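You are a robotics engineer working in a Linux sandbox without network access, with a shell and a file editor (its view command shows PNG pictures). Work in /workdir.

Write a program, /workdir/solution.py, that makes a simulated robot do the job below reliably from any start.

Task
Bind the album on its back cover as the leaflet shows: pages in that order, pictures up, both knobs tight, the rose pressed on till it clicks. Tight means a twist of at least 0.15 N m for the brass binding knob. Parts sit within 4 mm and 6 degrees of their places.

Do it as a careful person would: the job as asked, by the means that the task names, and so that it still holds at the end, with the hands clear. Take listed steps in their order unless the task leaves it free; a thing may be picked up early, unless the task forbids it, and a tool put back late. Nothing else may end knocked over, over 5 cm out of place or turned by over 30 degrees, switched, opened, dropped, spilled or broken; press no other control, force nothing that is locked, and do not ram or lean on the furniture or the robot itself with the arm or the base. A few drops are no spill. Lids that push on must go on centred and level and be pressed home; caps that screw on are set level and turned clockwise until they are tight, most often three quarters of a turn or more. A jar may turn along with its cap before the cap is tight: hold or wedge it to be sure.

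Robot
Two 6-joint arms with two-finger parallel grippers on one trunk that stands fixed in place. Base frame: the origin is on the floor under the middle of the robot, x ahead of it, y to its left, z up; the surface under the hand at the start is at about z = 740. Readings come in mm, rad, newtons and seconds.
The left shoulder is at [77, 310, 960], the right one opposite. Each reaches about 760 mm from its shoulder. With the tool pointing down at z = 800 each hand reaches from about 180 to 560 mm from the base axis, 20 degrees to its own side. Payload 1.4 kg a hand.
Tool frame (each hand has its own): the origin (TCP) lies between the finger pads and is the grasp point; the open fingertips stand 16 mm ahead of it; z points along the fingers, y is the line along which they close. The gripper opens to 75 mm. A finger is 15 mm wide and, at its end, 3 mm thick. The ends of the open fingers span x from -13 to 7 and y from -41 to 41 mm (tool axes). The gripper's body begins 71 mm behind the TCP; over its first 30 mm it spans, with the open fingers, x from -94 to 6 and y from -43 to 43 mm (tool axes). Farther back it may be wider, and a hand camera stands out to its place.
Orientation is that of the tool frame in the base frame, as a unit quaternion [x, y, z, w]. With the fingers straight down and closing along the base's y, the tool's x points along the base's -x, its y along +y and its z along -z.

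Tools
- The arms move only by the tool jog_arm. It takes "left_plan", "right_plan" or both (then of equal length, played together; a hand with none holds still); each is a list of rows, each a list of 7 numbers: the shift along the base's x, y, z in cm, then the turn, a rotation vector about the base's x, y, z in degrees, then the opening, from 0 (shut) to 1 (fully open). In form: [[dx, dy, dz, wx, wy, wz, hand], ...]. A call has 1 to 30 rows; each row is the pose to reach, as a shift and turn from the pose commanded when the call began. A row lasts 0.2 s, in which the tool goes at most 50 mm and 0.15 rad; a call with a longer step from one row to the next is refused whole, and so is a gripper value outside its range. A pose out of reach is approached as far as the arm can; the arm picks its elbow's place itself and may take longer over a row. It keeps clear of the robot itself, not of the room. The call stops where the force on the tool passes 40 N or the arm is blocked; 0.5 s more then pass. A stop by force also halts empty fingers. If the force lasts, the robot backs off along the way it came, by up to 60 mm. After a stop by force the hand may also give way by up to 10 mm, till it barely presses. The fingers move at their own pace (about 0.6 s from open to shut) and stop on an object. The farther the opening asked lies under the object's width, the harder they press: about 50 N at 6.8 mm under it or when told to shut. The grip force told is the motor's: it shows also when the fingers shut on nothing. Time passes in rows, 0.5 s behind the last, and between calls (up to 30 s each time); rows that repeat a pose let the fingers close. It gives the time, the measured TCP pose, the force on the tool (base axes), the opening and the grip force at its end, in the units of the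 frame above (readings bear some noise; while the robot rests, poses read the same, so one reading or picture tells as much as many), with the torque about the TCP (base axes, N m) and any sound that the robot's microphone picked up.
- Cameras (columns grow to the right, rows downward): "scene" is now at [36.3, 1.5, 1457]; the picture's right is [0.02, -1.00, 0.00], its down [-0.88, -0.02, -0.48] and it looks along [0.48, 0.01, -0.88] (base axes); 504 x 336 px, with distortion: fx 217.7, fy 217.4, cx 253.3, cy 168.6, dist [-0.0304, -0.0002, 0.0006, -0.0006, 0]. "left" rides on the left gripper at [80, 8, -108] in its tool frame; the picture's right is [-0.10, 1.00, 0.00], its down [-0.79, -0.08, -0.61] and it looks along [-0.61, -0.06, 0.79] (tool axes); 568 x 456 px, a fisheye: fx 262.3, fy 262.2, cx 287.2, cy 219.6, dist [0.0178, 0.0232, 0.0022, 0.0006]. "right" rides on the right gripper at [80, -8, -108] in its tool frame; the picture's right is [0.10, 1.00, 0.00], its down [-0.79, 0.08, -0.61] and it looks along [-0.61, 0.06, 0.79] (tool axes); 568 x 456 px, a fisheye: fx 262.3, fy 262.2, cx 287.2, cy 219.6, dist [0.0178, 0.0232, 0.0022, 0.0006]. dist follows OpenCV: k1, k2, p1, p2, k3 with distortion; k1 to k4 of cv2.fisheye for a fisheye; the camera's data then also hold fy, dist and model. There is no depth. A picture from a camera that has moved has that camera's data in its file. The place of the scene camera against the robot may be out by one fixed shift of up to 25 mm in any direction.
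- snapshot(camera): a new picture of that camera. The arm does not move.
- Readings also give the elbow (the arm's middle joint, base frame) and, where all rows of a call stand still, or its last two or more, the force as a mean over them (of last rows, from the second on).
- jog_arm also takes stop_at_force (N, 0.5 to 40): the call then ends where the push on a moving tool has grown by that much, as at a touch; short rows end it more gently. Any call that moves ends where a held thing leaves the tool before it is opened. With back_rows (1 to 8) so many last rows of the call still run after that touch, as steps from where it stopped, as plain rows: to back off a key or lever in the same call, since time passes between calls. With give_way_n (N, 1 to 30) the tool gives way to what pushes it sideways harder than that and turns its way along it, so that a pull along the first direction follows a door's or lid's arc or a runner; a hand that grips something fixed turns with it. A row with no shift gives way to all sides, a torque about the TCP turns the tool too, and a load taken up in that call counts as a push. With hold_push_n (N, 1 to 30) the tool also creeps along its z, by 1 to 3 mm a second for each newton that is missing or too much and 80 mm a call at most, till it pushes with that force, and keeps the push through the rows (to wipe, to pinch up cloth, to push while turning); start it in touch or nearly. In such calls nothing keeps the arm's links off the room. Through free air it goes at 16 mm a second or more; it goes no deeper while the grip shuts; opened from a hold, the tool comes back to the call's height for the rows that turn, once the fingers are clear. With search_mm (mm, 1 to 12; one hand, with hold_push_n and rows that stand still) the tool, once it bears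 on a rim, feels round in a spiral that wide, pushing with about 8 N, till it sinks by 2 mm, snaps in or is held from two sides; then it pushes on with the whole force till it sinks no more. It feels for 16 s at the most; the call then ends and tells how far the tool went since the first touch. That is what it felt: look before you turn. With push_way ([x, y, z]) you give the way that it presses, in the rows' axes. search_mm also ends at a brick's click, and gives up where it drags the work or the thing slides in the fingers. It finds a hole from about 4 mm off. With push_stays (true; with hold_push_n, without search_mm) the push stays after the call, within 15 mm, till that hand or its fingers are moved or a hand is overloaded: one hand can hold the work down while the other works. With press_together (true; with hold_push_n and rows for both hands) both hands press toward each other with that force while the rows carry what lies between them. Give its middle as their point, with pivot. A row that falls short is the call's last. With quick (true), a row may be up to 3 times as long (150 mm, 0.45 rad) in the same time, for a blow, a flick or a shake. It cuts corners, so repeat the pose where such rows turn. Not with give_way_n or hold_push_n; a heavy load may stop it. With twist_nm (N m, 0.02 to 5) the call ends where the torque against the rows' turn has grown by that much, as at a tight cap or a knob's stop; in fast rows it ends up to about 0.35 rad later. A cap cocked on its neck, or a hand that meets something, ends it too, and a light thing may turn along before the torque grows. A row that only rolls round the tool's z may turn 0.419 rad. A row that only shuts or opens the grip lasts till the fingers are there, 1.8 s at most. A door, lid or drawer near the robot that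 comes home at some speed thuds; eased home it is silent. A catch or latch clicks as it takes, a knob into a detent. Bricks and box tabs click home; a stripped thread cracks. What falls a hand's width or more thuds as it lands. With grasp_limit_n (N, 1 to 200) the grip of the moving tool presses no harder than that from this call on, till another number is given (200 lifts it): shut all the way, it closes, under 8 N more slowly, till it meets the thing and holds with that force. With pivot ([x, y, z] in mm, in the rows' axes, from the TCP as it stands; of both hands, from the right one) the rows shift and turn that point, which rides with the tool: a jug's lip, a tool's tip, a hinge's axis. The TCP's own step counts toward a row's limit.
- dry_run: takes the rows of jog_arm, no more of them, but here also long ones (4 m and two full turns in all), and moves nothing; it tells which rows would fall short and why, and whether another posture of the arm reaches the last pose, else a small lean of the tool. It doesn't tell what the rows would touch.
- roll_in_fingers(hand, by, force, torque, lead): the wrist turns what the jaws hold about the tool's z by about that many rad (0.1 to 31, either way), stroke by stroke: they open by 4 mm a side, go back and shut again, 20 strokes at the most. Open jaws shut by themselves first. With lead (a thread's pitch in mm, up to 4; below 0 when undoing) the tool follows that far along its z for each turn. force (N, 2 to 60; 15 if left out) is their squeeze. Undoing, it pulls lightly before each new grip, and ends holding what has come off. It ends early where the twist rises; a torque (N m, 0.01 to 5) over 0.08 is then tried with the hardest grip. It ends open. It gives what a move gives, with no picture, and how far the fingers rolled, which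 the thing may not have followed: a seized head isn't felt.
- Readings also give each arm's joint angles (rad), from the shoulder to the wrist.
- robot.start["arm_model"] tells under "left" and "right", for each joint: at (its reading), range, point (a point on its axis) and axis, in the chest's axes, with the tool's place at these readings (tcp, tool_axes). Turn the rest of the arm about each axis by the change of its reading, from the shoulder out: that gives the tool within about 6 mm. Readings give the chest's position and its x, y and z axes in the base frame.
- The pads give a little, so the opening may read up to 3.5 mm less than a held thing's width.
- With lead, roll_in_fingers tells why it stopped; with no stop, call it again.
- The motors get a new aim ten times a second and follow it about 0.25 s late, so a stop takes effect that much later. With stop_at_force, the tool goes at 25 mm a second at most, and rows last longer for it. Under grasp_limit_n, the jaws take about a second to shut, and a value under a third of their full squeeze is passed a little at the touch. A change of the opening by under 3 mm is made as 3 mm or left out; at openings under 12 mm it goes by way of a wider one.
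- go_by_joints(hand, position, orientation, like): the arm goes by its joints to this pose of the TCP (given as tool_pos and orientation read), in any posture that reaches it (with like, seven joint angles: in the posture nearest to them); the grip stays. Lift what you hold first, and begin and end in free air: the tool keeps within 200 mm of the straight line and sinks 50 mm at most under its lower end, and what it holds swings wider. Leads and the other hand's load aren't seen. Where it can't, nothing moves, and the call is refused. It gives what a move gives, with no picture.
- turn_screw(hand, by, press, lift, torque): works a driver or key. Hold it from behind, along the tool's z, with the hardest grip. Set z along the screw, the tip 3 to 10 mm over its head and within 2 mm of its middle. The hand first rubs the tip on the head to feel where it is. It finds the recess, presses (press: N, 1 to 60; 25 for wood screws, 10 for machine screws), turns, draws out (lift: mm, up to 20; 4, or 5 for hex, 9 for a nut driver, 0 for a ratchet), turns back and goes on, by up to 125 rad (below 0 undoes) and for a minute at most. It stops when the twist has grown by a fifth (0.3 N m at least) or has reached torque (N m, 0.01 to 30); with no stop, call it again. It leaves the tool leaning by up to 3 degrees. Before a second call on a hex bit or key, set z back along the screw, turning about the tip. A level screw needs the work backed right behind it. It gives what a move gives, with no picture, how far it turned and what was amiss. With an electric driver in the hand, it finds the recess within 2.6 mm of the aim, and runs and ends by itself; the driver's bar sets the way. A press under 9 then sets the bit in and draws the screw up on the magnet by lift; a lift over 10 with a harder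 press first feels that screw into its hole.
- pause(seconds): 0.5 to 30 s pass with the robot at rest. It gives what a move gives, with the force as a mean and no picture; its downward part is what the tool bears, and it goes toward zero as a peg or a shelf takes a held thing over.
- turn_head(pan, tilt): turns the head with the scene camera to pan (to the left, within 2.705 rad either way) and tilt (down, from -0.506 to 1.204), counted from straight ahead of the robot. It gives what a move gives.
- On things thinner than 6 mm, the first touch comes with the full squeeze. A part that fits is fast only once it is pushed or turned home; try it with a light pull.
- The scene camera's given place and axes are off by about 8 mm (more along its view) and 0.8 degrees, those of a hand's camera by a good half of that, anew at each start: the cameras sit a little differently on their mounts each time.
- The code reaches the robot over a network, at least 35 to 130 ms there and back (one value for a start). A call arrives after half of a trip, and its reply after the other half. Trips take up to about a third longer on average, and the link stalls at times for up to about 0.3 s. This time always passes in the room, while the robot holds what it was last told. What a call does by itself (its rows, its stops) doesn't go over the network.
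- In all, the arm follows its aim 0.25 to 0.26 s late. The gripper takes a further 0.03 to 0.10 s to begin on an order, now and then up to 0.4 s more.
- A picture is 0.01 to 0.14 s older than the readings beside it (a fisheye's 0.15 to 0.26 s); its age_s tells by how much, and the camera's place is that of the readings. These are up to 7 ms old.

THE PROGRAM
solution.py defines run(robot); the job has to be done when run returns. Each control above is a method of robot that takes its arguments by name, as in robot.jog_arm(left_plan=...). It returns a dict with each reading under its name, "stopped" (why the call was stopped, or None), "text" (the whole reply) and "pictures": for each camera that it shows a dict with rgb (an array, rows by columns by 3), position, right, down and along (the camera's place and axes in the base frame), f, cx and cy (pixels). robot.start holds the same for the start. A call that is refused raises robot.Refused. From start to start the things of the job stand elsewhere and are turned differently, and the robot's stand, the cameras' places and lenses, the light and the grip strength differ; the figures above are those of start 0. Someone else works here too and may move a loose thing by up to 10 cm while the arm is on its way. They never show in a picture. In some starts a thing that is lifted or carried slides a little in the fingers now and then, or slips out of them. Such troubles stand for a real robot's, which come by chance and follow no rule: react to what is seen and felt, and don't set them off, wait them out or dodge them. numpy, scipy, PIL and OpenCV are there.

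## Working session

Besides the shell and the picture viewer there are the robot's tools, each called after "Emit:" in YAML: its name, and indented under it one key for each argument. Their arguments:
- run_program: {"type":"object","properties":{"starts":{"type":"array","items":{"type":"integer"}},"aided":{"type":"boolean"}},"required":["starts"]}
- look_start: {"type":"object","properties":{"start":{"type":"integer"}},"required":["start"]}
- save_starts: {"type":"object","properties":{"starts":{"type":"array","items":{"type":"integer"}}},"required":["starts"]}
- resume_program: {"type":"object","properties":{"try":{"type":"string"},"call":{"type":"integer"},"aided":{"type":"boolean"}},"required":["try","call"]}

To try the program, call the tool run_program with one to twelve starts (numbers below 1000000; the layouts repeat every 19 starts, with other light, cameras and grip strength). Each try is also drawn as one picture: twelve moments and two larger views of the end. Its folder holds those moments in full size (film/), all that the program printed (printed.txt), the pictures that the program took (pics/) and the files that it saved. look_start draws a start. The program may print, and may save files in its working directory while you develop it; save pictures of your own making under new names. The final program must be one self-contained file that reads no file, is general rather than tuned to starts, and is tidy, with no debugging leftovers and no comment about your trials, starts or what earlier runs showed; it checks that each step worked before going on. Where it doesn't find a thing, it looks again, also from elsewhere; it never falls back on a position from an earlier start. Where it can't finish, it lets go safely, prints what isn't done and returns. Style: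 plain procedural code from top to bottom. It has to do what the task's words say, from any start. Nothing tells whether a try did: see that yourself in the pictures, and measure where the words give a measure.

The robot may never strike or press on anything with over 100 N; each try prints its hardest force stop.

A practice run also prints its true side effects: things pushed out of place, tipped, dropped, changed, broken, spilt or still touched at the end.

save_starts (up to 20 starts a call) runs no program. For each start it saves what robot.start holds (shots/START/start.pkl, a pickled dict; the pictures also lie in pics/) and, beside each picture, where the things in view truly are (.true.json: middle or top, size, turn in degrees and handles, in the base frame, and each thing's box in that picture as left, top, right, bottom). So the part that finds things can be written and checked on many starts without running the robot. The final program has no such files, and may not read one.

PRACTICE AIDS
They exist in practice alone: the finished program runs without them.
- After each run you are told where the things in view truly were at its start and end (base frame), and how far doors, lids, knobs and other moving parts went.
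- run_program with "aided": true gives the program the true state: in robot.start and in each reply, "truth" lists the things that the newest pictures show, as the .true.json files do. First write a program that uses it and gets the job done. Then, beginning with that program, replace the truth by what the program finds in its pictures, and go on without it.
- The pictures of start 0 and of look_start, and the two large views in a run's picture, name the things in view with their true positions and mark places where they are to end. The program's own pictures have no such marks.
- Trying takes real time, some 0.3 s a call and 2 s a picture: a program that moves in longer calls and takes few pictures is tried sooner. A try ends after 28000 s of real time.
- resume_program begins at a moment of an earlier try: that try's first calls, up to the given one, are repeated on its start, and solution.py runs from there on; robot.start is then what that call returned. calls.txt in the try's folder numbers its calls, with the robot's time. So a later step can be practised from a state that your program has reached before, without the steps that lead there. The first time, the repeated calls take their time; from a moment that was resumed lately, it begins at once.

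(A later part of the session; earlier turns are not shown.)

```bash
cd /workdir && cat src/e_parts.py src/f_plan.py
```

```text
# ---------------------------------------------------------------- the parts and where they stand

def box_distance(points, half):
    """Level distance from a rectangle about the origin; negative inside."""
    d = np.abs(points[..., :2]) - half
    return length(np.maximum(d, 0)) + np.minimum(d.max(-1), 0)


def off_board(points):
    return box_distance(np.asarray(points)[..., :2] - world["board"], BOARD_HALF)


def is_page(kind):
    return "half" in PARTS[kind]


def blocks_of(thing):
    """Rounded upright boxes that enclose a thing: pose, half sizes, corner radius, height."""
    part, T = PARTS[thing["kind"]], thing["pose"]
    if is_page(thing["kind"]):
        return [(T, part["half"], 0, part["slab"]), (T @ pose([*PLAQUE_AT, 0]), PLAQUE_HALF, 0, part["height"])]
    return [(T, np.zeros(2), part["radius"], part["height"])]


def album_blocks():
    blocks = [(pose([*world["jig"], BOARD_Z]), JIG_HALF, 0, COVER_SLAB)]
    blocks += [(world["album"] @ pose([*hole, 0]), np.zeros(2), POST_RADIUS + 1, POST_TOP) for hole in HOLES]
    return blocks + [block for thing in world["placed"] for block in blocks_of(thing)]


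def clearance(points, blocks, margin=0.0):
    """How far each point stays from the nearest block, when the blocks are widened by margin."""
    least = np.full(points.shape[:-1], 100.0)
    for T, half, radius, height in blocks:
        local = apply(inverse(T), points)
        least = np.minimum(least, np.maximum(box_distance(local, half) - radius - margin, local[..., 2] - height))
    return least


def hide_blocks(pic, blocks):
    """The free pixels of a picture that these blocks don't cover."""
    free = pic["free"].astype(np.uint8)
    ways = np.exp(1j * np.linspace(0, 2 * np.pi, 24, endpoint=False))
    ways = np.stack([ways.real, ways.imag], 1)
    for T, half, radius, height in blocks:
        rim = ways / np.abs(ways).max(1, keepdims=True) * half + ways * radius
        pixels = project(pic, apply(T, [[*p, z] for p in rim for z in (0, height)]))
        cv2.fillConvexPoly(free, cv2.convexHull(np.round(pixels).astype(np.int32)), 0)
    return free > 0


def rest_pose(kind, place):
    """How a round part lies with its middle over place: on the board, on the table, or leaning on the board's edge."""
    radius, middle = PARTS[kind]["radius"], PARTS[kind]["height"] / 2
    over = off_board(place)
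    if not 0 < over < radius:
        return pose([*place, BOARD_Z if over <= 0 else TABLE_Z])
    away = np.r_[[off_board(place + 0.01 * d) - over for d in np.eye(2)], 0]
    away /= length(away)
    leans = np.radians(np.arange(10, 60))
    step = radius * np.sin(leans) + (over - middle * np.sin(leans)) * np.tan(leans)
    lean = leans[np.abs(step - BOARD_Z + TABLE_Z).argmin()]
    foot = np.r_[place, TABLE_Z + radius * np.sin(lean)] - away * middle * np.sin(lean)
    return nudge(pose(foot), np.r_[0, 0, 0, lean * np.cross(UP, away)])


def middle_of(thing):
    return apply(thing["pose"], UP * PARTS[thing["kind"]]["height"] / 2)


# ---------------------------------------------------------------- finding parts in a view from above

def top_view(pics, low, high):
    """The pictures laid flat and blended, with the board as neutral grey. "sight" is low where the view is slanted."""
    points = plane_points(low, high, BOARD_Z + 8, 1.0)
    colour, weights, sight = 0, 1e-12, 0
    for pic in pics:
        pixels = project(pic, points)
        ways = pic["pose"][:3, 3] - points
        steep = ways[..., 2] / length(ways) * (sample(hide_blocks(pic, album_blocks()).astype(np.float32), pixels) > 0.99)
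        weight = np.where(steep > 0.5, (steep * 200 / length(ways)) ** 8, 0)
        balance = np.exp(-np.array([pic["tint"][0], 0, pic["tint"][1]]))
        colour = colour + sample(pic["colour"], pixels) * balance * weight[..., None]
        weights, sight = weights + weight, np.maximum(sight, steep)
    colour = (colour / weights[..., None]).astype(np.float32)
    sight = sight * (points[..., 0] > world["board"][0] - BOARD_HALF[0] - 25)
    return dict(points=points, colour=colour, tint=tint_of(blur(colour, 0.8)), sight=sight, seen=sight > 0.5)


def ring_mean(image, inner, outer, sector=None):
    """Around each pixel the mean over a ring, or over one sixth of it."""
    x, y = np.mgrid[-int(outer):int(outer) + 1, -int(outer):int(outer) + 1]
    kernel = (np.hypot(x, y) >= inner) & (np.hypot(x, y) <= outer)
    if sector is not None:
        kernel &= np.arctan2(y, x) % (2 * np.pi) // (np.pi / 3) == sector
    return cv2.filter2D(image.astype(np.float32), -1, (kernel / kernel.sum()).astype(np.float32))


def within(tint, low, high):
    return np.all((tint > low) & (tint < high), -1)


def find_page(view, kind):
    """The best match of a rectangle of the page's colour with the plaque left out, and its score."""
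    part = PARTS[kind]
    like = length(view["tint"] - part["tint"]) < 0.45 * length(np.array(part["tint"]))
    evidence = cv2.blur((np.where(like, 1.0, -1.0) * view["seen"]).astype(np.float32), (3, 3))[::3, ::3]
    evidence = cv2.copyMakeBorder(evidence, 38, 38, 38, 38, cv2.BORDER_CONSTANT, value=0)
    raster = plane_points([-114, -114], [115, 115], 0, 3.0)
    best = -1, None
    for yaw in range(0, 360, 4) if (like & view["seen"]).sum() > 4000 else ():
        local = apply(pose([0, 0, 0], -yaw), raster)
        outside = box_distance(local, part["half"])
        inside = np.minimum(-outside, box_distance(local[..., :2] - PLAQUE_AT, PLAQUE_HALF))
        template = np.tanh(inside / 3) * np.clip((15 - outside) / 6, 0, 1)
        score = cv2.matchTemplate(evidence, (template / np.abs(template).sum()).astype(np.float32), cv2.TM_CCORR)
        i, j = np.unravel_index(score.argmax(), score.shape)
        if score[i, j] > best[0]:
            best = score[i, j], pose([*view["points"][3 * i, 3 * j, :2], BOARD_Z], yaw)
    return best


def round_part_scores(view, pages):
    """For each round part a map of how well it fits at each place; above 0.55 counts as found."""
    tint, points = view["tint"], view["points"]
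    seen = view["seen"] & (clearance(points * [1, 1, 0], pages) > 2)
    light = np.log(view["colour"][..., 0] + 10)
    label = box_distance(points[..., :2] - world["board"] - LABEL_AT, LABEL_HALF) < 6
    wood = within(tint, [0.15, -0.55], [0.5, -0.12])
    brass = within(tint, [0.05, -3.0], [0.8, -0.65]) & seen
    petals = within(tint, [0.05, -0.3], [0.2, 0.08]) & (np.hypot(*np.gradient(blur(light, 0.8))) > 0.018) & seen & ~label
    ground = within(tint, [-0.15, -0.25], [0.05, 0.12]) | within(tint, [0.17, -3.0], [0.8, -0.15]) | label | ~seen
    hole = ring_mean(light, 0, 2)
    ring = [np.minimum(ring_mean(wood, 5, 7.5, k), (ring_mean(light, 5, 7.5, k) - hole) / 0.5) for k in range(6)]
    rose = [1.3 * ring_mean(petals, 0, 13)] + [1.4 * ring_mean(ground, 27, 35, k) for k in range(6)]
    scores = dict(ring=np.min(ring, 0), knob=ring_mean(brass, 0, 11) - 0.7 * ring_mean(brass, 17, 22), rose=np.min(rose, 0))
    return {kind: score * (ring_mean(seen, 0, 8) > 0.99) for kind, score in scores.items()}


def parts_left(kind):
    return PARTS[kind]["count"] - sum(thing["kind"] == kind for thing in world["placed"])


def notice_parts(pics, middle, reach):
    """Bring the list of loose parts up to date with these pictures, around middle."""
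    view = top_view(pics, middle - reach, middle + reach)

    def keep(kind, found):
        for old in [thing for thing in world["loose"] if thing["kind"] == kind]:
            world["loose"].remove(old)
            index = np.round(middle_of(old)[:2] - middle + reach).astype(int)
            patch = view["sight"][max(0, index[0] - 12):max(0, index[0] + 12), max(0, index[1] - 12):max(0, index[1] + 12)]
            in_view = patch.shape == (24, 24) and patch.min() > 0.72 and not is_page(kind)
            if not in_view and all(length(middle_of(old) - middle_of(new)) > 18 for new in found):
                found.append(old)
        world["loose"] += found[:parts_left(kind)]

    for kind in filter(is_page, PARTS):
        score, T = find_page(view, kind) if parts_left(kind) else (0, None)
        trace("page", kind, score, level=2)
        keep(kind, [dict(kind=kind, pose=T)] if score > 0.45 else [])
    pages = [blocks_of(thing)[0] for thing in world["loose"] if is_page(thing["kind"])]
    for kind, score in round_part_scores(view, pages).items():
        found = []
        while score.max() > 0.55 and len(found) < parts_left(kind):
            peak = view["points"][np.unravel_index(score.argmax(), score.shape)]
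            near = length(view["points"] - peak) < 1.7 * PARTS[kind]["radius"]
            place = view["points"][near & (score > 0.85 * score.max())].mean(0)[:2]
            found.append(dict(kind=kind, pose=rest_pose(kind, place), score=score.max()))
            score[near] = 0
        trace(kind, [round(float(f["score"]), 2) for f in found], "rest", score.max(), level=2)
        keep(kind, found)


# ---------------------------------------------------------------- measuring a pose from outlines

def box_outline(eye, middle, half, low, high, share=0.9):
    """The outline of an upright box as seen from eye: rows of point, outward direction and tangent."""
    rows = []
    for axis in (0, 1):
        for sign in (-1, 1):
            out, along = sign * np.eye(3)[axis], np.eye(3)[1 - axis]
            z = low if (eye[axis] - middle[axis]) * sign > half[axis] else high
            rows += [[np.r_[middle, z] + out * half[axis] + along * s, out, along]
                     for s in np.linspace(-share, share, int(half[1 - axis] / 3.5)) * half[1 - axis]]
    return np.array(rows)


def round_outline(eye, middle, radius, low, high, count):
    angles = np.linspace(0, 2 * np.pi, count, endpoint=False)
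    out = np.stack([np.cos(angles), np.sin(angles), np.zeros(count)], 1)
    points = np.r_[middle, 0] + radius * out
    points[:, 2] = np.where(np.sum(out * (eye - points), 1) > 0, low, high)
    return np.stack([points, out, np.cross(UP, out)], 1)


def post_outline(eye, middle, low):
    side = np.cross(UP, eye - np.r_[middle, 0])
    side /= length(side)
    rows = [[np.r_[middle, z] + s * side * np.interp(z, [POST_TOP - 8, POST_TOP], [POST_RADIUS, TIP_RADIUS]), s * side, UP]
            for s in (-1, 1) for z in np.linspace(low + 2, POST_TOP - 1, 12)]
    tip = round_outline(eye, middle, TIP_RADIUS, -1, POST_TOP, 16)
    return np.concatenate([rows, tip[tip[:, 0, 2] > 0]])


def outline_of(kind, eye):
    part, origin = PARTS[kind], np.zeros(2)
    if is_page(kind):
        rows = [box_outline(eye, origin, part["half"], 0, part["slab"]),
                box_outline(eye, PLAQUE_AT, PLAQUE_HALF, part["slab"], part["plaque"])]
        rows += [round_outline(eye, hole, part["hole"], part["slab"], part["slab"], 12) for hole in HOLES]
    elif kind == "ring":
        rows = [round_outline(eye, origin, part["radius"], 0, part["height"], 32),
                round_outline(eye, origin, part["hole"], part["height"], part["height"], 20)]
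    else:
        rows = [round_outline(eye, origin, *part["rim"], 48)]
    return np.concatenate(rows)


def visible_outline(pic, T, kind):
    """Points, pixels and normals of the outline that a part at T would show. The album counts as a kind too."""
    eye = apply(inverse(T), pic["pose"][:3, 3])
    if kind == "album":
        edge = box_outline(eye, np.zeros(2), COVER_HALF, 0, COVER_SLAB, 0.55)
        bare = hide_blocks(pic, [block for thing in world["placed"] for block in blocks_of(thing)])
        rows = [edge[sample(bare.astype(np.float32), project(pic, apply(T, edge[None, :, 0])))[0] > 0.99]]
        top = max([thing["pose"][2, 3] + 8 - BOARD_Z for thing in world["placed"]] + [COVER_SLAB + 8])
        rows = np.concatenate(rows + [post_outline(eye, hole, min(top, POST_TOP - 7)) for hole in HOLES])
    else:
        rows = outline_of(kind, eye)
    points = apply(T, rows[:, 0])
    pixels, normals = outline_pixels(pic, points, rows[:, 1] @ T[:3, :3].T, rows[:, 2] @ T[:3, :3].T)
    seen = sample(pic["free"].astype(np.float32), pixels[None])[0] > 0.99
    return points[seen], pixels[seen], normals[seen]


def outline_contrast(pics, T, kind):
    steps = [0.0] * 10
    for pic in pics:
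        _, pixels, normals = visible_outline(pic, T, kind)
        if len(pixels):
            inner, outer = sample(pic["edges"], np.array([pixels - 1.2 * normals, pixels + 1.2 * normals]))
            steps += list(np.minimum(length(outer - inner), 2.5))
    return np.mean(steps)


def fit_pose(pics, T, kind, doubt, reaches):
    """Move a pose onto the edges in the pictures. doubt is how far it may be off, in mm and degrees.

    Returns the pose and the share of its outline that lies on an edge.
    """
    first, prior = T, np.diag(np.r_[doubt[:3], np.radians(doubt[3:])] ** -2.0)
    for reach in reaches:
        rows = [np.zeros((0, 8))]
        for pic in pics:
            points, pixels, normals = visible_outline(pic, T, kind)
            if len(points):
                offsets, heights = find_edges(pic["edges"], pixels, normals, reach)
                slope = np.stack([np.sum((project(pic, points + d) - pixels) * normals, 1) for d in np.eye(3) / 100], 1) * 100
                rows.append(np.c_[slope, np.cross(points - T[:3, 3], slope), offsets, heights])
        rows = np.vstack(rows)
        if len(rows) < 12:
            return first, 0.0
        weights = np.clip((rows[:, 7] - 0.25) / 0.6, 0, 1)
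        T = nudge(T, robust_step(rows[:, :6], rows[:, 6], weights, prior, gap(T, first), max(0.7, reach / 4)))
    return T, np.mean((np.abs(rows[:, 6]) < 1.1) & (rows[:, 7] > 0.3))


def measure_rose(pics, thing):
    """The rose's pose from the middle and the shape of its white patch in several pictures."""
    middle, views = middle_of(thing), []
    for pic in pics:
        way = middle - pic["pose"][:3, 3]
        across = np.linalg.svd(way[None])[2][1:]
        raster = plane_points([-34, -34], [34.1, 34.1], 0, 0.5)[..., :2]
        pixels = project(pic, middle + raster @ across)
        white = within(tint_of(sample(blur(pic["colour"], 0.8), pixels)) - pic["tint"], [0.05, -0.35], [0.2, 0.1])
        white = cv2.morphologyEx(white.astype(np.uint8), cv2.MORPH_OPEN, np.ones((4, 4)))
        white = cv2.morphologyEx(white, cv2.MORPH_CLOSE, cv2.getStructuringElement(cv2.MORPH_ELLIPSE, (13, 13)))
        labels = cv2.connectedComponents(white)[1]
        counts = np.bincount(labels[(length(raster) < 18) & (white > 0)], minlength=1)
        if counts.max() > 600:
            patch = np.zeros_like(white)
            cv2.fillConvexPoly(patch, cv2.convexHull(cv2.findNonZero(np.uint8(labels == counts.argmax()))), 1)
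            spots = raster[patch > 0]
            views.append((pic["pose"][:3, 3], middle + spots.mean(0) @ across, across, np.cov(spots.T)))
    if len(views) < 2:
        return thing["pose"], 0.0
    flat = [np.eye(3) - np.outer(spot - eye, spot - eye) / length(spot - eye) ** 2 for eye, spot, _, _ in views]
    middle = np.linalg.solve(sum(flat), sum(f @ view[0] for f, view in zip(flat, views)))

    def misfit(turn):
        axis = Rotation.from_rotvec(turn).apply(UP)
        shape = (BLOSSOM[0] ** 2 * np.eye(3) + (BLOSSOM[1] ** 2 - BLOSSOM[0] ** 2) * np.outer(axis, axis)) / 4
        return np.mean([np.abs(across @ shape @ across.T - spread).sum() for _, _, across, spread in views])

    turn = min((np.radians(lean) * np.array([np.cos(a), np.sin(a), 0])
                for lean in (0, 30, 45, 60) for a in np.radians(np.arange(0, 360, 10))), key=misfit)
    trace("rose", middle, np.degrees(turn), misfit(turn), misfit(np.zeros(3)), [np.sqrt(np.linalg.eigvalsh(v[3])) * 2 for v in views], level=2)
    T = nudge(pose(middle), np.r_[0, 0, 0, turn]) @ pose(-UP * BLOSSOM_Z)
    if not turn.any():
        T[2, 3] = BOARD_Z if off_board(middle) < 0 else TABLE_Z
    return T, float(misfit(turn) < 40)


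def measure_loose(pics, thing, reach):
    """Measure a part that lies within reach of where it is thought to be. Returns whether it is there."""
    kind, T = thing["kind"], thing["pose"]
    if is_page(kind):
        T, share = fit_pose(pics, T, kind, [5, 5, 5, 5, 5, 5], (2 * reach, reach, 3, 2, 2))
    elif kind == "rose":
        T, share = measure_rose(pics, thing)
    else:
        places = plane_points([-reach] * 2, [reach + 0.1] * 2, 0, 1.0)[..., :2].reshape(-1, 2) + middle_of(thing)[:2]
        T = max((rest_pose(kind, place) for place in places), key=lambda T: outline_contrast(pics, T, kind))
        T, share = fit_pose(pics, T, kind, [1, 1, 0.02, 0.02, 0.02, 0.02], (2, 2, 2))
    trace("measured", kind, T[:3, 3], yaw_of(T), tilt_of(T), share, level=2)
    if share > 0.55:
        thing["pose"] = T
    return share > 0.55
# ---------------------------------------------------------------- choosing a grip

def make_grips(kind):
    """Tool poses in the part's frame, by turn about its axis and by style (pitch and height)."""
    part = PARTS[kind]
    spot = np.r_[PLAQUE_AT if is_page(kind) else [0, 0], part["grip_z"]]
    styles = []
    for pitch, lift in GRIP_STYLES:
        touch = np.clip(0.4 + pitch / 10, -2.6, 4.0)
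        rise = ((6.9 if pitch > 0 else -6.1) - touch) * np.sin(np.radians(pitch))
        styles.append(hand_pose(UP * (rise + lift), 0, pitch) @ pose([-touch, 0, -16]))
    return np.array([pose(spot, turn) @ styles for turn in range(0, 360, 90 if is_page(kind) else 15)])


def grip_width(kind, grip):
    if is_page(kind):
        return 2 * np.abs(grip[..., :2, 1]) @ PLAQUE_HALF
    return np.full(grip.shape[:-2], 2 * PARTS[kind]["radius"])


def open_width(kind, grip):
    return np.minimum(grip_width(kind, grip) + PARTS[kind]["room"], OPENING)


def beyond_leaflet(points):
    """How far points lie behind the nearest place where the leaflet can stand: leaning back from the board's rear edge."""
    return points[..., 0] - world["board"][0] - BOARD_HALF[0] - LEAFLET_SLOPE * (points[..., 2] - TABLE_Z)


def pose_costs(arm, tools, openings, blocks):
    """How awkward each tool pose is, for the joints and for the things around; infinite where it is impossible."""
    typical = np.r_[arm["signs"][0] * np.radians(bearing_to(arm, tools[0, :3, 3])), 0.75, 1.0, 1.0, np.pi / 2, 0]
    T = kinematics(arm, typical)[0]
    commands = nudge(T, -reading_error(arm, typical)) @ inverse(T) @ tools
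    raised = commands.copy()
    raised[:, 2, 3] += np.maximum(TRAVEL_Z - tools[:, 2, 3], 0)
    q = np.array([solve_joints(arm, commands), solve_joints(arm, raised)])
    to_limit = np.minimum(q - arm["limits"][:, 0], arm["limits"][:, 1] - q).min((0, 2))
    elbow = q[..., 2].min(0)
    costs = np.full(len(tools), np.inf)
    able = (to_limit > 0.08) & (elbow > 0.55)
    tools, to_limit, elbow = tools[able], to_limit[able], elbow[able]
    fingers = FINGER_POINTS + np.sign(FINGER_POINTS) * [0, 0.5, 0] * openings[able, None, None]
    fingers, bulk = (points @ tools[:, :3, :3].transpose(0, 2, 1) + tools[:, None, :3, 3] for points in (fingers, BULK_POINTS))
    hand = np.concatenate([fingers, bulk], 1)
    room = clearance(fingers, blocks).min(1, initial=99)
    over_ground = (hand[..., 2] - np.where(off_board(hand) < 2, BOARD_Z, TABLE_Z)).min(1, initial=99)
    fine = (room > 1) & (over_ground > 0.8) & (clearance(bulk, blocks, 15).min(1, initial=99) > 6)
    fine &= (bulk[..., 2].min(1, initial=999) > BOARD_Z + 15) & (hand[..., 0].min(1, initial=999) > NEAREST_X)
    pitch = np.degrees(np.arcsin(-tools[:, 2, 0]))
    cost = ((pitch - 5) / 22) ** 2 + (pitch < 0) + 25 * tools[:, 2, 1] ** 2
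    cost += 8 * np.maximum(1 - elbow, 0) ** 2 + 10 * np.maximum(0.4 - to_limit, 0) ** 2 + np.maximum(9 - room, 0) ** 2 / 12
    cost += np.maximum(beyond_leaflet(hand).max(1, initial=-99) + 10, 0) / 8
    cost += np.maximum(hand[..., 1].max(1, initial=0) - world["board"][1] - BOARD_HALF[1] - 70, 0) / 8
    costs[able] = np.where(fine, cost, np.inf)
    return costs


def grip_costs(kind, T, blocks):
    """The cost of each grip on a part at T, by hand, turn and style."""
    grips = PARTS[kind]["grips"]
    near = [b for b in blocks if length(b[0][:2, 3] - T[:2, 3]) < length(b[1]) + b[2] + 200]
    tools, openings = (T @ grips).reshape(-1, 4, 4), open_width(kind, grips).ravel()
    costs = np.array([pose_costs(arm, tools, openings, near) for arm in arms.values()]).reshape(2, *grips.shape[:2])
    return costs + 0.03 * grip_width(kind, grips) * is_page(kind) + 0.7 * GRIP_STYLES[:, 1]


def best_pair(kind, takes, gives, goal):
    """The grip that best serves both to take a part and to set it at goal. A round part may arrive turned."""
    total = takes + (gives if is_page(kind) else gives.min(1, keepdims=True))
    hand, turn, style = key = np.unravel_index(total.argmin(), total.shape)
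    if not is_page(kind):
        goal = goal @ pose([0, 0, 0], 15.0 * (gives[hand, :, style].argmin() - turn))
    return dict(cost=total[key], key=key, arm=list(arms.values())[hand], grip=PARTS[kind]["grips"][turn, style], goal=goal)


def free_spots(thing, blocks):
    """Poses on the bare board where a part can be set down."""
    kind = thing["kind"]
    places = plane_points(world["board"] - BOARD_HALF + 30, world["board"] + BOARD_HALF, BOARD_Z, 12).reshape(-1, 3)
    handy = (world["jig"] - [80, 0] + thing["pose"][:2, 3]) / 2
    places = places[np.argsort(length(places[:, :2] - handy))]
    if is_page(kind):
        half = PARTS[kind]["half"]
        cover, margin, yaws = plane_points(-half, half + 1, 0, half / [4, 6]).reshape(-1, 3), 8, range(0, 360, 15)
    else:
        cover, margin, yaws = np.zeros((1, 3)), PARTS[kind]["radius"] + 25, [0]
    places = places[clearance(places * [1, 1, 0], blocks) > margin + np.abs(cover).max(0)[0]]
    spots = []
    for yaw in yaws:
        points = places[:, None] + apply(pose([0, 0, 0], yaw), cover)
        free = places[(clearance(points * [1, 1, 0], blocks).min(1) > margin) & (off_board(points).max(1) < 5 - margin)]
        for _ in range(6 if is_page(kind) else 40):
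            if len(free):
                spots.append(pose(free[0], yaw))
                free = free[length(free - free[0]) > 35]
    return spots


def grip_frame(thing):
    """The frame that grips are laid out in. A leaning round part is gripped as if it stood straighter."""
    T, part = thing["pose"], PARTS[thing["kind"]]
    if is_page(thing["kind"]) or tilt_of(T) < 5:
        return T
    back = np.cross(T[:3, 2], UP)
    back *= np.radians(min(tilt_of(T), part["rights_from"])) / length(back)
    return nudge(T @ pose(UP * part["height"] / 2), np.r_[0, 0, 0, back]) @ pose(-UP * part["height"] / 2)


def plan_move(thing, target, liked=None):
    """How to take a part and where to bring it: to its target, or first to a spot where it can be gripped anew."""
    kind, T = thing["kind"], grip_frame(thing)
    blocks = album_blocks() + [b for other in world["loose"] if other is not thing for b in blocks_of(other)]
    takes = grip_costs(kind, T, blocks)
    takes[:, np.abs((T @ PARTS[kind]["grips"])[:, 0, :3, 1] @ thing["pose"][:3, 2]) > 0.1] = np.inf
    if liked is not None:
        takes[liked] -= 1.5
    for hand, turn, _ in thing.get("failed", ()):
        takes[hand, turn] += 5
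    gives = grip_costs(kind, nudge(target, 5 * UP), album_blocks())
    best = dict(best_pair(kind, takes, gives, target), relay=False)
    if T is not thing["pose"]:
        best["cost"] = np.inf
    if best["cost"] > takes.min() + RELAY_COST + 3:
        for spot in free_spots(thing, blocks):
            there = grip_costs(kind, spot, blocks)
            plan = dict(best_pair(kind, takes, there, spot), relay=True)
            onward = best_pair(kind, there, gives, target)["cost"]
            plan["cost"] += RELAY_COST + min(onward, 40 + length(spot[:2, 3] - target[:2, 3]) / 10)
            best = min(best, plan, key=lambda option: option["cost"])
    return best if np.isfinite(best["cost"]) else None
```

```bash
cd /workdir && cat dev/main_survey.py dev/main_settle.py dev/replay.py dev/data.py dev/sheet.py dev/t22.py; python3 lst2.py | head -80; ls runs runs/007_start0 runs/007_start0/pics | head -80
```

```text
def run(robot):
    for hand in SIDE: set_up_arm(robot.start, hand)
    for hand in SIDE: park(robot, arms[hand])
    trace(find_back_cover(robot), world)
    things = list(LAST.get('truth', []))
    for hand, arm in arms.items():
        got = calibrate(robot, arm)
        trace(hand, got is not None, world['jig'])
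        side = SIDE[hand]
        for dx, dy, pitch in ((-110, 150, 0), (-110, 350, 0), (20, 380, 20), (20, 150, 20)):
            place = world['jig'] + [dx, dy * side]
            place[0] = max(place[0], 320)
            yaw = bearing_to(arm, place) / 2
            T = hand_pose([*place, 910], yaw, pitch)
            for k in range(10):
                q = joints_for(arm, T)
                if q is not None and q[2] > 0.6: break
                T = nudge(T, [-20, 0, 0])
            ok = travel(robot, arm, T, 0)
            pic = look(robot, arm)
        rings = 0
        for t in things:
            c = np.array(t['centre'])
            if (c[1] > 0) != (side > 0): continue
            if not any(w in t['name'] for w in ('knob', 'rose', 'purple', 'ring', 'yellow', 'red')): continue
            if 'ring' in t['name']:
                rings += 1
                if rings > 1: continue
            for turn in ((0, 70, -70) if t['tilt'] or 'rose' in t['name'] else (0,)):
                T = view_pose(arm, c, turn, 810, 15)
                if T is None or not travel(robot, arm, T, OPENING, 830): continue
                pic = look(robot, arm)
                print(len(LOG), t['name'][:12], int(pic['score']), end='; ')
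        park(robot, arm)
def run(robot):
    for hand in SIDE: set_up_arm(robot.start, hand)
    for hand in SIDE: park(robot, arms[hand])
    rng = np.random.default_rng(0)
    tip = np.array([0, 0, 16.])
    V = {
      'rock,drop': [(1, 10), (1, 10), (.4, 10), (0, 10), (0, 5), (0, 0)],
      'together': [(1, 10), (1, 10), (.6, 6), (.25, 2.5), (0, 0)],
      'fast': [(1, 10), (1, 10), (1, 10), (0, 0)],
      'fastbig': [(2, 16), (2, 16), (2, 16), (1, 8), (0, 0)],
      'neg': [(-1, 10), (-1, 10), (-1, 10), (0, 0)],
      'over': [(1, 10), (1, 10), (1, 10), (-.25, -2.5), (0, 0)],
      'dith': [(1, 8), (-.9, 3), (.8, 5), (-.7, -2), (.6, 2), (-.52, -2), (.45, 1.5), (-.38, -1.5), (.32, 1), (-.26, -1), (.2, .5), (-.15, -.5), (.1, 0), (0, 0)],
    }
    for hand, place, yaw, pitch in (('left', (430, 130, 800), -20, 0), ('right', (500, -30, 800), 30, 20)):
        arm = arms[hand]
        T = hand_pose(place, yaw, pitch)
        travel(robot, arm, nudge(T, [0, 0, 20]), 20, 840)
        out = np.array([np.cos(np.radians(yaw)), np.sin(np.radians(yaw)), 0])
        w = 0.045 * out + 0.035 * np.cross(UP, out) + 0.0 * UP
        rock = np.r_[np.cross(w, T[:3, 3] - apply(T, tip)), w]
        print(np.linalg.solve(kinematics(arm, solve_joints(arm, T))[1], np.c_[rock, [0, 0, 10, 0, 0, 0]]).T * 1000)
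        A = np.array([out, np.cross(UP, out), UP])
        for name, rows in V.items():
            L = []; D = []
            for k in range(7):
                G = nudge(T, rng.uniform(-1, 1, 3))
                send(robot, arm, fill_rows(arm['command'], [nudge(G, rock * s + [0, 0, h, 0, 0, 0]) for s, h in rows]))
                a = apply(arm['read'], tip)
                L.append(A @ (a - apply(G, tip)))
                send(robot, arm, [nudge(G, [0, 0, -3]), nudge(G, [0, 0, -6])])
                D.append(A @ (apply(arm['read'], tip) - a))
            print('%-10s' % name, 'lag', np.mean(L, 0), np.std(L, 0), 'descent', np.mean(D, 0), np.std(D, 0))
        park(robot, arm)
import pickle, runpy, types, sys, numpy as np
class Done(BaseException): pass
class Replay:
    is_replay=True
    class Refused(Exception): pass
    def __init__(s,run,stop=None):
        s.start,s.log=pickle.load(open(f'/workdir/runs/{run}/log.pkl','rb')); s.i=0; s.stop=stop
    def __getattr__(s,name):
        def call(**k):
            if s.i>=len(s.log) or s.i==s.stop: raise Done()
            n,kk,r=s.log[s.i]
            if n!=name: print('diverged at',s.i,n,name); raise Done()
            s.i+=1
            if isinstance(r,str): raise s.Refused(r)
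            return r
        return call
def module(path='/workdir/solution.py'):
    m=types.ModuleType('sol'); exec(compile(open(path).read(),path,'exec'),m.__dict__); return m
def replay(run,stop=None,path='/workdir/solution.py',patch=None):
    m=module(path); r=Replay(run,stop)
    if patch: patch(m)
    try: m.run(r)
    except Done: pass
    return m,r
import sys,pickle,json,numpy as np,cv2
sys.path.insert(0,'/workdir/dev')
from replay import module
np.set_printoptions(precision=2,suppress=True,linewidth=200)
def load(run):
    pics,world=pickle.load(open(f'/workdir/dev/pics_{run}.pkl','rb'))
    for p in pics:
        p['colour']=p['rgb'].astype(np.float32); p['grey']=p['colour']@np.array([.3,.55,.15],np.float32)
    s=int(run.split('start')[1])%19
    th={}
    for c in ['scene','left','right']:
        for t in json.load(open(f'/workdir/shots/{s}/pics/000_{c}.true.json'))['things']: th[(t['name'],tuple(t['centre']))]=t
    th=list(th.values())
    mat=[t for t in th if 'board' in t['name']][0]
    off=np.r_[world['board']-mat['centre'][:2],0]
    for t in th: t['centre']=np.array(t['centre'])+off
    return pics,world,th
def show(im,name='a'):
    cv2.imwrite(f'/workdir/pics/{name}.png',np.clip(im,0,255).astype(np.uint8)[...,::-1] if im.ndim==3 else np.clip(im,0,255).astype(np.uint8))
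def tile(ims,cols):
    H=max(i.shape[0] for i in ims);W=max(i.shape[1] for i in ims)
    out=np.zeros((H*((len(ims)+cols-1)//cols),W*cols,3),np.float32)
    for k,i in enumerate(ims):
        if i.ndim==2: i=np.dstack([i]*3)
        out[k//cols*H:k//cols*H+i.shape[0],k%cols*W:k%cols*W+i.shape[1]]=i
    return out
def setup(m,run):
    pics,w,th=load(run)
    m.world.update(jig=w['jig'],board=w['board'],album=m.pose([*w['jig'],748]),loose=[],placed=[])
    for p in pics: p['edges']=m.blur(np.sqrt(p['colour']+2),0.6)@m.EDGE_CHANNELS
    return pics,th
KEY={'red page':'red','teal page':'teal','yellow page':'yellow','front cover':'purple','ring':'ring','knob':'knob','rose':'rose'}
def true_of(m,th,t):
    return min([x for x in th if KEY[t['kind']] in x['name'] and 'shirt' not in x['name'] and 'glove' not in x['name']],key=lambda x:m.length(x['centre']-m.middle_of(t)))
def overlay(m,p,T,kind,P=None,h=40,z=4,image=None):
    c=m.project(p,T[:3,3]+[0,0,6] if P is None else P); u,v=np.clip(np.round(c).astype(int),h,[567-h,455-h])
    im=cv2.resize((p['colour'] if image is None else image)[v-h:v+h,u-h:u+h],None,fx=z,fy=z,interpolation=cv2.INTER_CUBIC)
    for q in m.visible_outline(p,T,kind)[1]:
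        x,y=((q-[u-h,v-h]+0.5)*z-0.5).round().astype(int); cv2.circle(im,(int(x),int(y)),1,(0,255,255),-1)
    return im
import sys
from PIL import Image, ImageDraw
# usage: sheet.py out cols scale [crop=l,t,r,b] files...
out,cols,sc=sys.argv[1],int(sys.argv[2]),float(sys.argv[3])
fs=sys.argv[4:]; crop=None
if fs[0].startswith('crop='): crop=tuple(int(x) for x in fs[0][5:].split(',')); fs=fs[1:]
ims=[]
for f in fs:
    im=Image.open(f).convert('RGB')
    if crop: im=im.crop(crop)
    im=im.resize((int(im.width*sc),int(im.height*sc)),Image.BICUBIC)
    ImageDraw.Draw(im).text((3,3),f.split('/')[-1][:-4],fill=(255,255,0))
    ims.append(im)
W=max(i.width for i in ims);H=max(i.height for i in ims)
sh=Image.new('RGB',(W*cols,H*((len(ims)+cols-1)//cols)))
for i,im in enumerate(ims): sh.paste(im,((i%cols)*W,(i//cols)*H))
sh.save(out)
from data import *
import time
m=module()
def layout(s):
    th={}
    for c in ['scene','left','right']:
        for t in json.load(open(f'/workdir/shots/{s}/pics/000_{c}.true.json'))['things']: th[(t['name'],tuple(t['centre']))]=t
    th=list(th.values()); back=[t for t in th if t['name']=='back cover'][0]
    jig=np.array(back['centre'][:2]); loose=[]
    m.world.update(jig=jig,board=jig+m.BOARD_FROM_JIG,album=m.pose([*jig,748]),placed=[],loose=loose)
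    for k,w in KEY.items():
        for t in th:
            if w in t['name'] and any(x in t['name'] for x in('album page','front cover','spacer','knob','rose')):
                c=np.array(t['centre'])
                T=m.pose([*c[:2],748],t['yaw']+90) if m.is_page(k) else m.rest_pose(k,c[:2])
                if k=='rose':
                    T=m.pose(c-[0,0,10])
                    if t['tilt']: T=m.nudge(m.pose(c),[0,0,0,np.radians(45),0,0])@m.pose([0,0,-10])
                loose.append(dict(kind=k,pose=T))
    st=pickle.load(open(f'/workdir/shots/{s}/start.pkl','rb'))
    for h in m.SIDE: m.set_up_arm(st,h)
for k in m.PARTS: m.PARTS[k]['grips']=m.make_grips(k)
def steps():
    z=4
    for k in ('red page','teal page','yellow page'):
        yield k,[0,0,z]
        for h in m.HOLES: yield 'ring',[*h,z+3]
        z+=11
    yield 'front cover',[0,0,z]
    for h in m.HOLES: yield 'knob',[*h,z+4]
    yield 'rose',[0,-25,z+12]
if __name__=='__main__':
  for s in range(19):
    layout(s); out=[]; t0=time.time()
    for k,p in steps():
        target=m.world['album']@m.pose(p); o=k[:2]
        for n in range(3):
            plans=[(m.plan_move(t,target),t) for t in m.world['loose'] if t['kind']==k]
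            plans=[x for x in plans if x[0]]
            if not plans: o+=':NONE'; break
            pl,t=min(plans,key=lambda x:x[0]['cost'])
            o+=':%s%d/%.0f'%(pl['arm']['hand'][0].upper(),m.GRIP_STYLES[pl['key'][2]][0],pl['cost'])
            t['pose']=pl['goal']
            if not pl['relay']: break
        else: o+='LOOP'
        if plans: m.world['loose']=[x for x in m.world['loose'] if x is not t]; m.world['placed'].append(t)
        out.append(o)
    print(s,' '.join(out),'%.0fs'%(time.time()-t0))
0 leaf(712,6,y-81) mat(405,0,y-90) back(450,0,y-90) K(366,337) K(461,128) purple(343,-303,y180) red(378,-162,y-2) teal(345,220,y-90) rose(566,-268) r(299,-16) r(309,115) r(318,345) r(418,111) r(526,177) r(543,111) yellow(583,377,y39,T5,z740-765)
1 leaf(706,-49,y-88) mat(405,0,y-90) back(450,0,y-90) K(490,402) K(539,96) purple(338,-273,y76) red(495,-220,y-90) teal(345,220,y-90) rose(508,-393) r(306,-131) r(309,101) r(360,-95) r(366,-39) r(396,326) r(549,-44) yellow(495,220,y-90)
2 leaf(732,-103,y-92) mat(455,0,y-90) back(500,0,y-90) K(440,404) K(598,93) purple(396,-249,y-91) red(545,-220,y-90) teal(395,220,y-90) rose(557,-419) r(341,-70) r(376,119) r(396,-141) r(425,-363) r(429,339) r(453,114) yellow(602,407,y-97)
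3 mat(455,0,y-90) back(500,0,y-90) K(511,376) K(588,351) purple(401,-294,y-96) red(545,-220,y-90) teal(396,307,y-97) rose(558,-353) r(323,73) r(333,-177) r(351,-86) r(398,62) r(419,-81) r(596,-37) yellow(545,220,y-90)
4 mat(455,0,y-90) back(500,0,y-90) K(534,418) K(564,147) purple(395,-220,y-90) red(558,-178,y-90) teal(395,220,y-90) rose(392,-364) r(329,-39) r(341,106) r(347,10) r(422,107) r(446,-104) r(480,-227) yellow(635,317,y77,T6,z740-765)
5 leaf(642,102,y-89) mat(355,100,y-90) back(400,100,y-90) K(438,527,T27,z738-764) K(524,503) purple(280,-94,y-87) red(492,-206,y-95) teal(295,320,y-90) rose(468,-335,T45,z729-775) r(245,56) r(252,192) r(311,80) r(380,-63) r(381,-279) r(479,203) yellow(445,320,y-90)
6 leaf(726,-32,y-90) mat(455,50,y-90) back(500,50,y-90) K(513,415) K(621,406) purple(432,-359,y-40) red(545,-170,y-90) teal(395,270,y-90) rose(592,-279) r(352,-121) r(382,72) r(401,-204) r(402,142) r(430,-138) r(594,149) yellow(545,270,y-90)
7 leaf(653,146,y-96) mat(355,150,y-90) back(400,150,y-90) K(473,538) K(531,579,T22,z739-761) purple(295,-70,y-90) red(507,-173,y92) teal(295,370,y-90) rose(411,-244) r(224,146) r(245,263) r(262,63) r(298,186) r(300,246) r(480,208) yellow(445,370,y-90)
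8 leaf(664,185,y-97) mat(355,150,y-90) back(400,150,y-90) K(445,547) K(499,549) purple(295,-70,y-90) red(445,-70,y-90) teal(295,370,y-90) rose(399,-284,z740) r(263,209) r(281,48) r(295,259) r(299,144) r(338,485) r(427,263) yellow(445,370,y-90)
9 leaf(720,91,y-96) mat(405,50,y-90) back(450,50,y-90) K(403,166) K(475,162) purple(335,-254,y92) red(574,-269,y-89) teal(345,270,y-90) rose(535,-112) r(307,4) r(340,-60) r(342,58) r(442,402) r(461,-75) r(535,45) yellow(483,281,y77)
10 leaf(706,69,y-95) mat(405,100,y-90) back(450,100,y-90) K(464,438) K(589,362,z740) purple(345,-120,y-90) red(495,-120,y-90) teal(345,320,y-90) rose(499,-314) r(309,10) r(363,475) r(367,76) r(377,207) r(391,-10) r(497,-6) yellow(495,320,y-90)
11 mat(455,150,y-90) back(500,150,y-90) K(406,551) K(487,553) purple(395,-70,y-90) red(545,-70,y-90) teal(395,370,y-90) rose(408,-200) r(335,125) r(349,222) r(367,35) r(394,249) r(434,257) r(496,35) yellow(545,370,y-90)
12 leaf(701,109,y-97) mat(405,200,y-90) back(450,200,y-90) K(342,554) K(581,462,T30,z738-765) purple(342,14,y95) red(495,-20,y-90) teal(345,420,y-90) rose(518,-188) r(291,189) r(303,-102) r(310,309) r(332,201) r(507,86) r(545,267) yellow(495,420,y-90)
13 leaf(700,109,y-85) mat(405,100,y-90) back(450,100,y-90) K(400,451) K(633,371,z740) purple(356,-129,y86) red(566,-284,y92) teal(348,340,y91) rose(414,-252) r(305,57) r(339,188) r(344,144) r(349,89) r(395,-17) r(542,104) yellow(495,320,y-90)
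14 leaf(658,11,y-88) mat(355,50,y-90) back(400,50,y-90) K(279,152) K(498,427) purple(295,-170,y-90) red(445,-170,y-90) teal(303,296,y-107) rose(410,-344) r(286,12) r(302,-52) r(310,94) r(323,156) r(358,154) r(495,1) yellow(445,270,y-90)
15 mat(505,50,y-90) back(550,50,y-90) K(417,143) K(508,163) purple(445,-211,y-74) red(595,-170,y-90) teal(433,339,y-75) rose(591,-336) r(388,-58) r(411,225) r(424,78) r(465,53) r(548,180) r(649,115) yellow(643,371,y12)
16 leaf(690,118,y-86) mat(405,100,y-90) back(450,100,y-90) K(300,287) K(383,245) purple(347,-204,y-77) red(495,-120,y-90) teal(329,396,y83) rose(463,-332,z740) r(273,82) r(274,8) r(278,-57) r(325,-13) r(328,190) r(354,57) yellow(495,320,y-90)
17 leaf(655,57,y-95) mat(355,50,y-90) back(400,50,y-90) K(300,389) K(319,468) purple(295,-170,y-90) red(513,-305,y57) teal(295,270,y-90) rose(351,-340) r(224,-59) r(269,163) r(346,163) r(395,-151) r(447,161) r(471,-56) yellow(445,270,y-90)
18 mat(405,0,y-90) back(450,0,y-90) K(530,384) K(539,340) purple(352,-269,y104) red(551,-283,y178) teal(345,220,y-90) rose(529,-435,T45,z729-775) r(294,119) r(309,-107) r(345,320) r(407,108) r(445,118) r(446,-113) yellow(495,220,y-90)
runs:
002_start1
003_start0
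004_start1
004_start16
005_start10
006_start0
006_start5
007_start0
007_start12
007_start18
007_start5
008_start1
009_start1

runs/007_start0:
calls.txt
film
film.png
log.pkl
pics
printed.txt
solution.py

runs/007_start0/pics:
000_left.json
000_left.png
000_right.json
000_right.png
000_scene.json
000_scene.png
005_scene.json
005_scene.png
007_left.json
007_left.png
010_left.json
010_left.png
012_left.json
012_left.png
015_left.json
015_left.png
017_left.json
017_left.png
019_left.json
019_left.png
022_left.json
022_left.png
024_left.json
024_left.png
027_left.json
027_left.png
029_left.json
029_left.png
032_left.json
032_left.png
034_left.json
034_left.png
037_left.json
037_left.png
041_right.json
041_right.png
043_right.json
043_right.png
046_right.json
046_right.png
048_right.json
048_right.png
051_right.json
051_right.png
053_right.json
053_right.png
055_right.json
055_right.png
058_right.json
058_right.png
061_right.json
061_right.png
063_right.json
063_right.png
066_right.json
```

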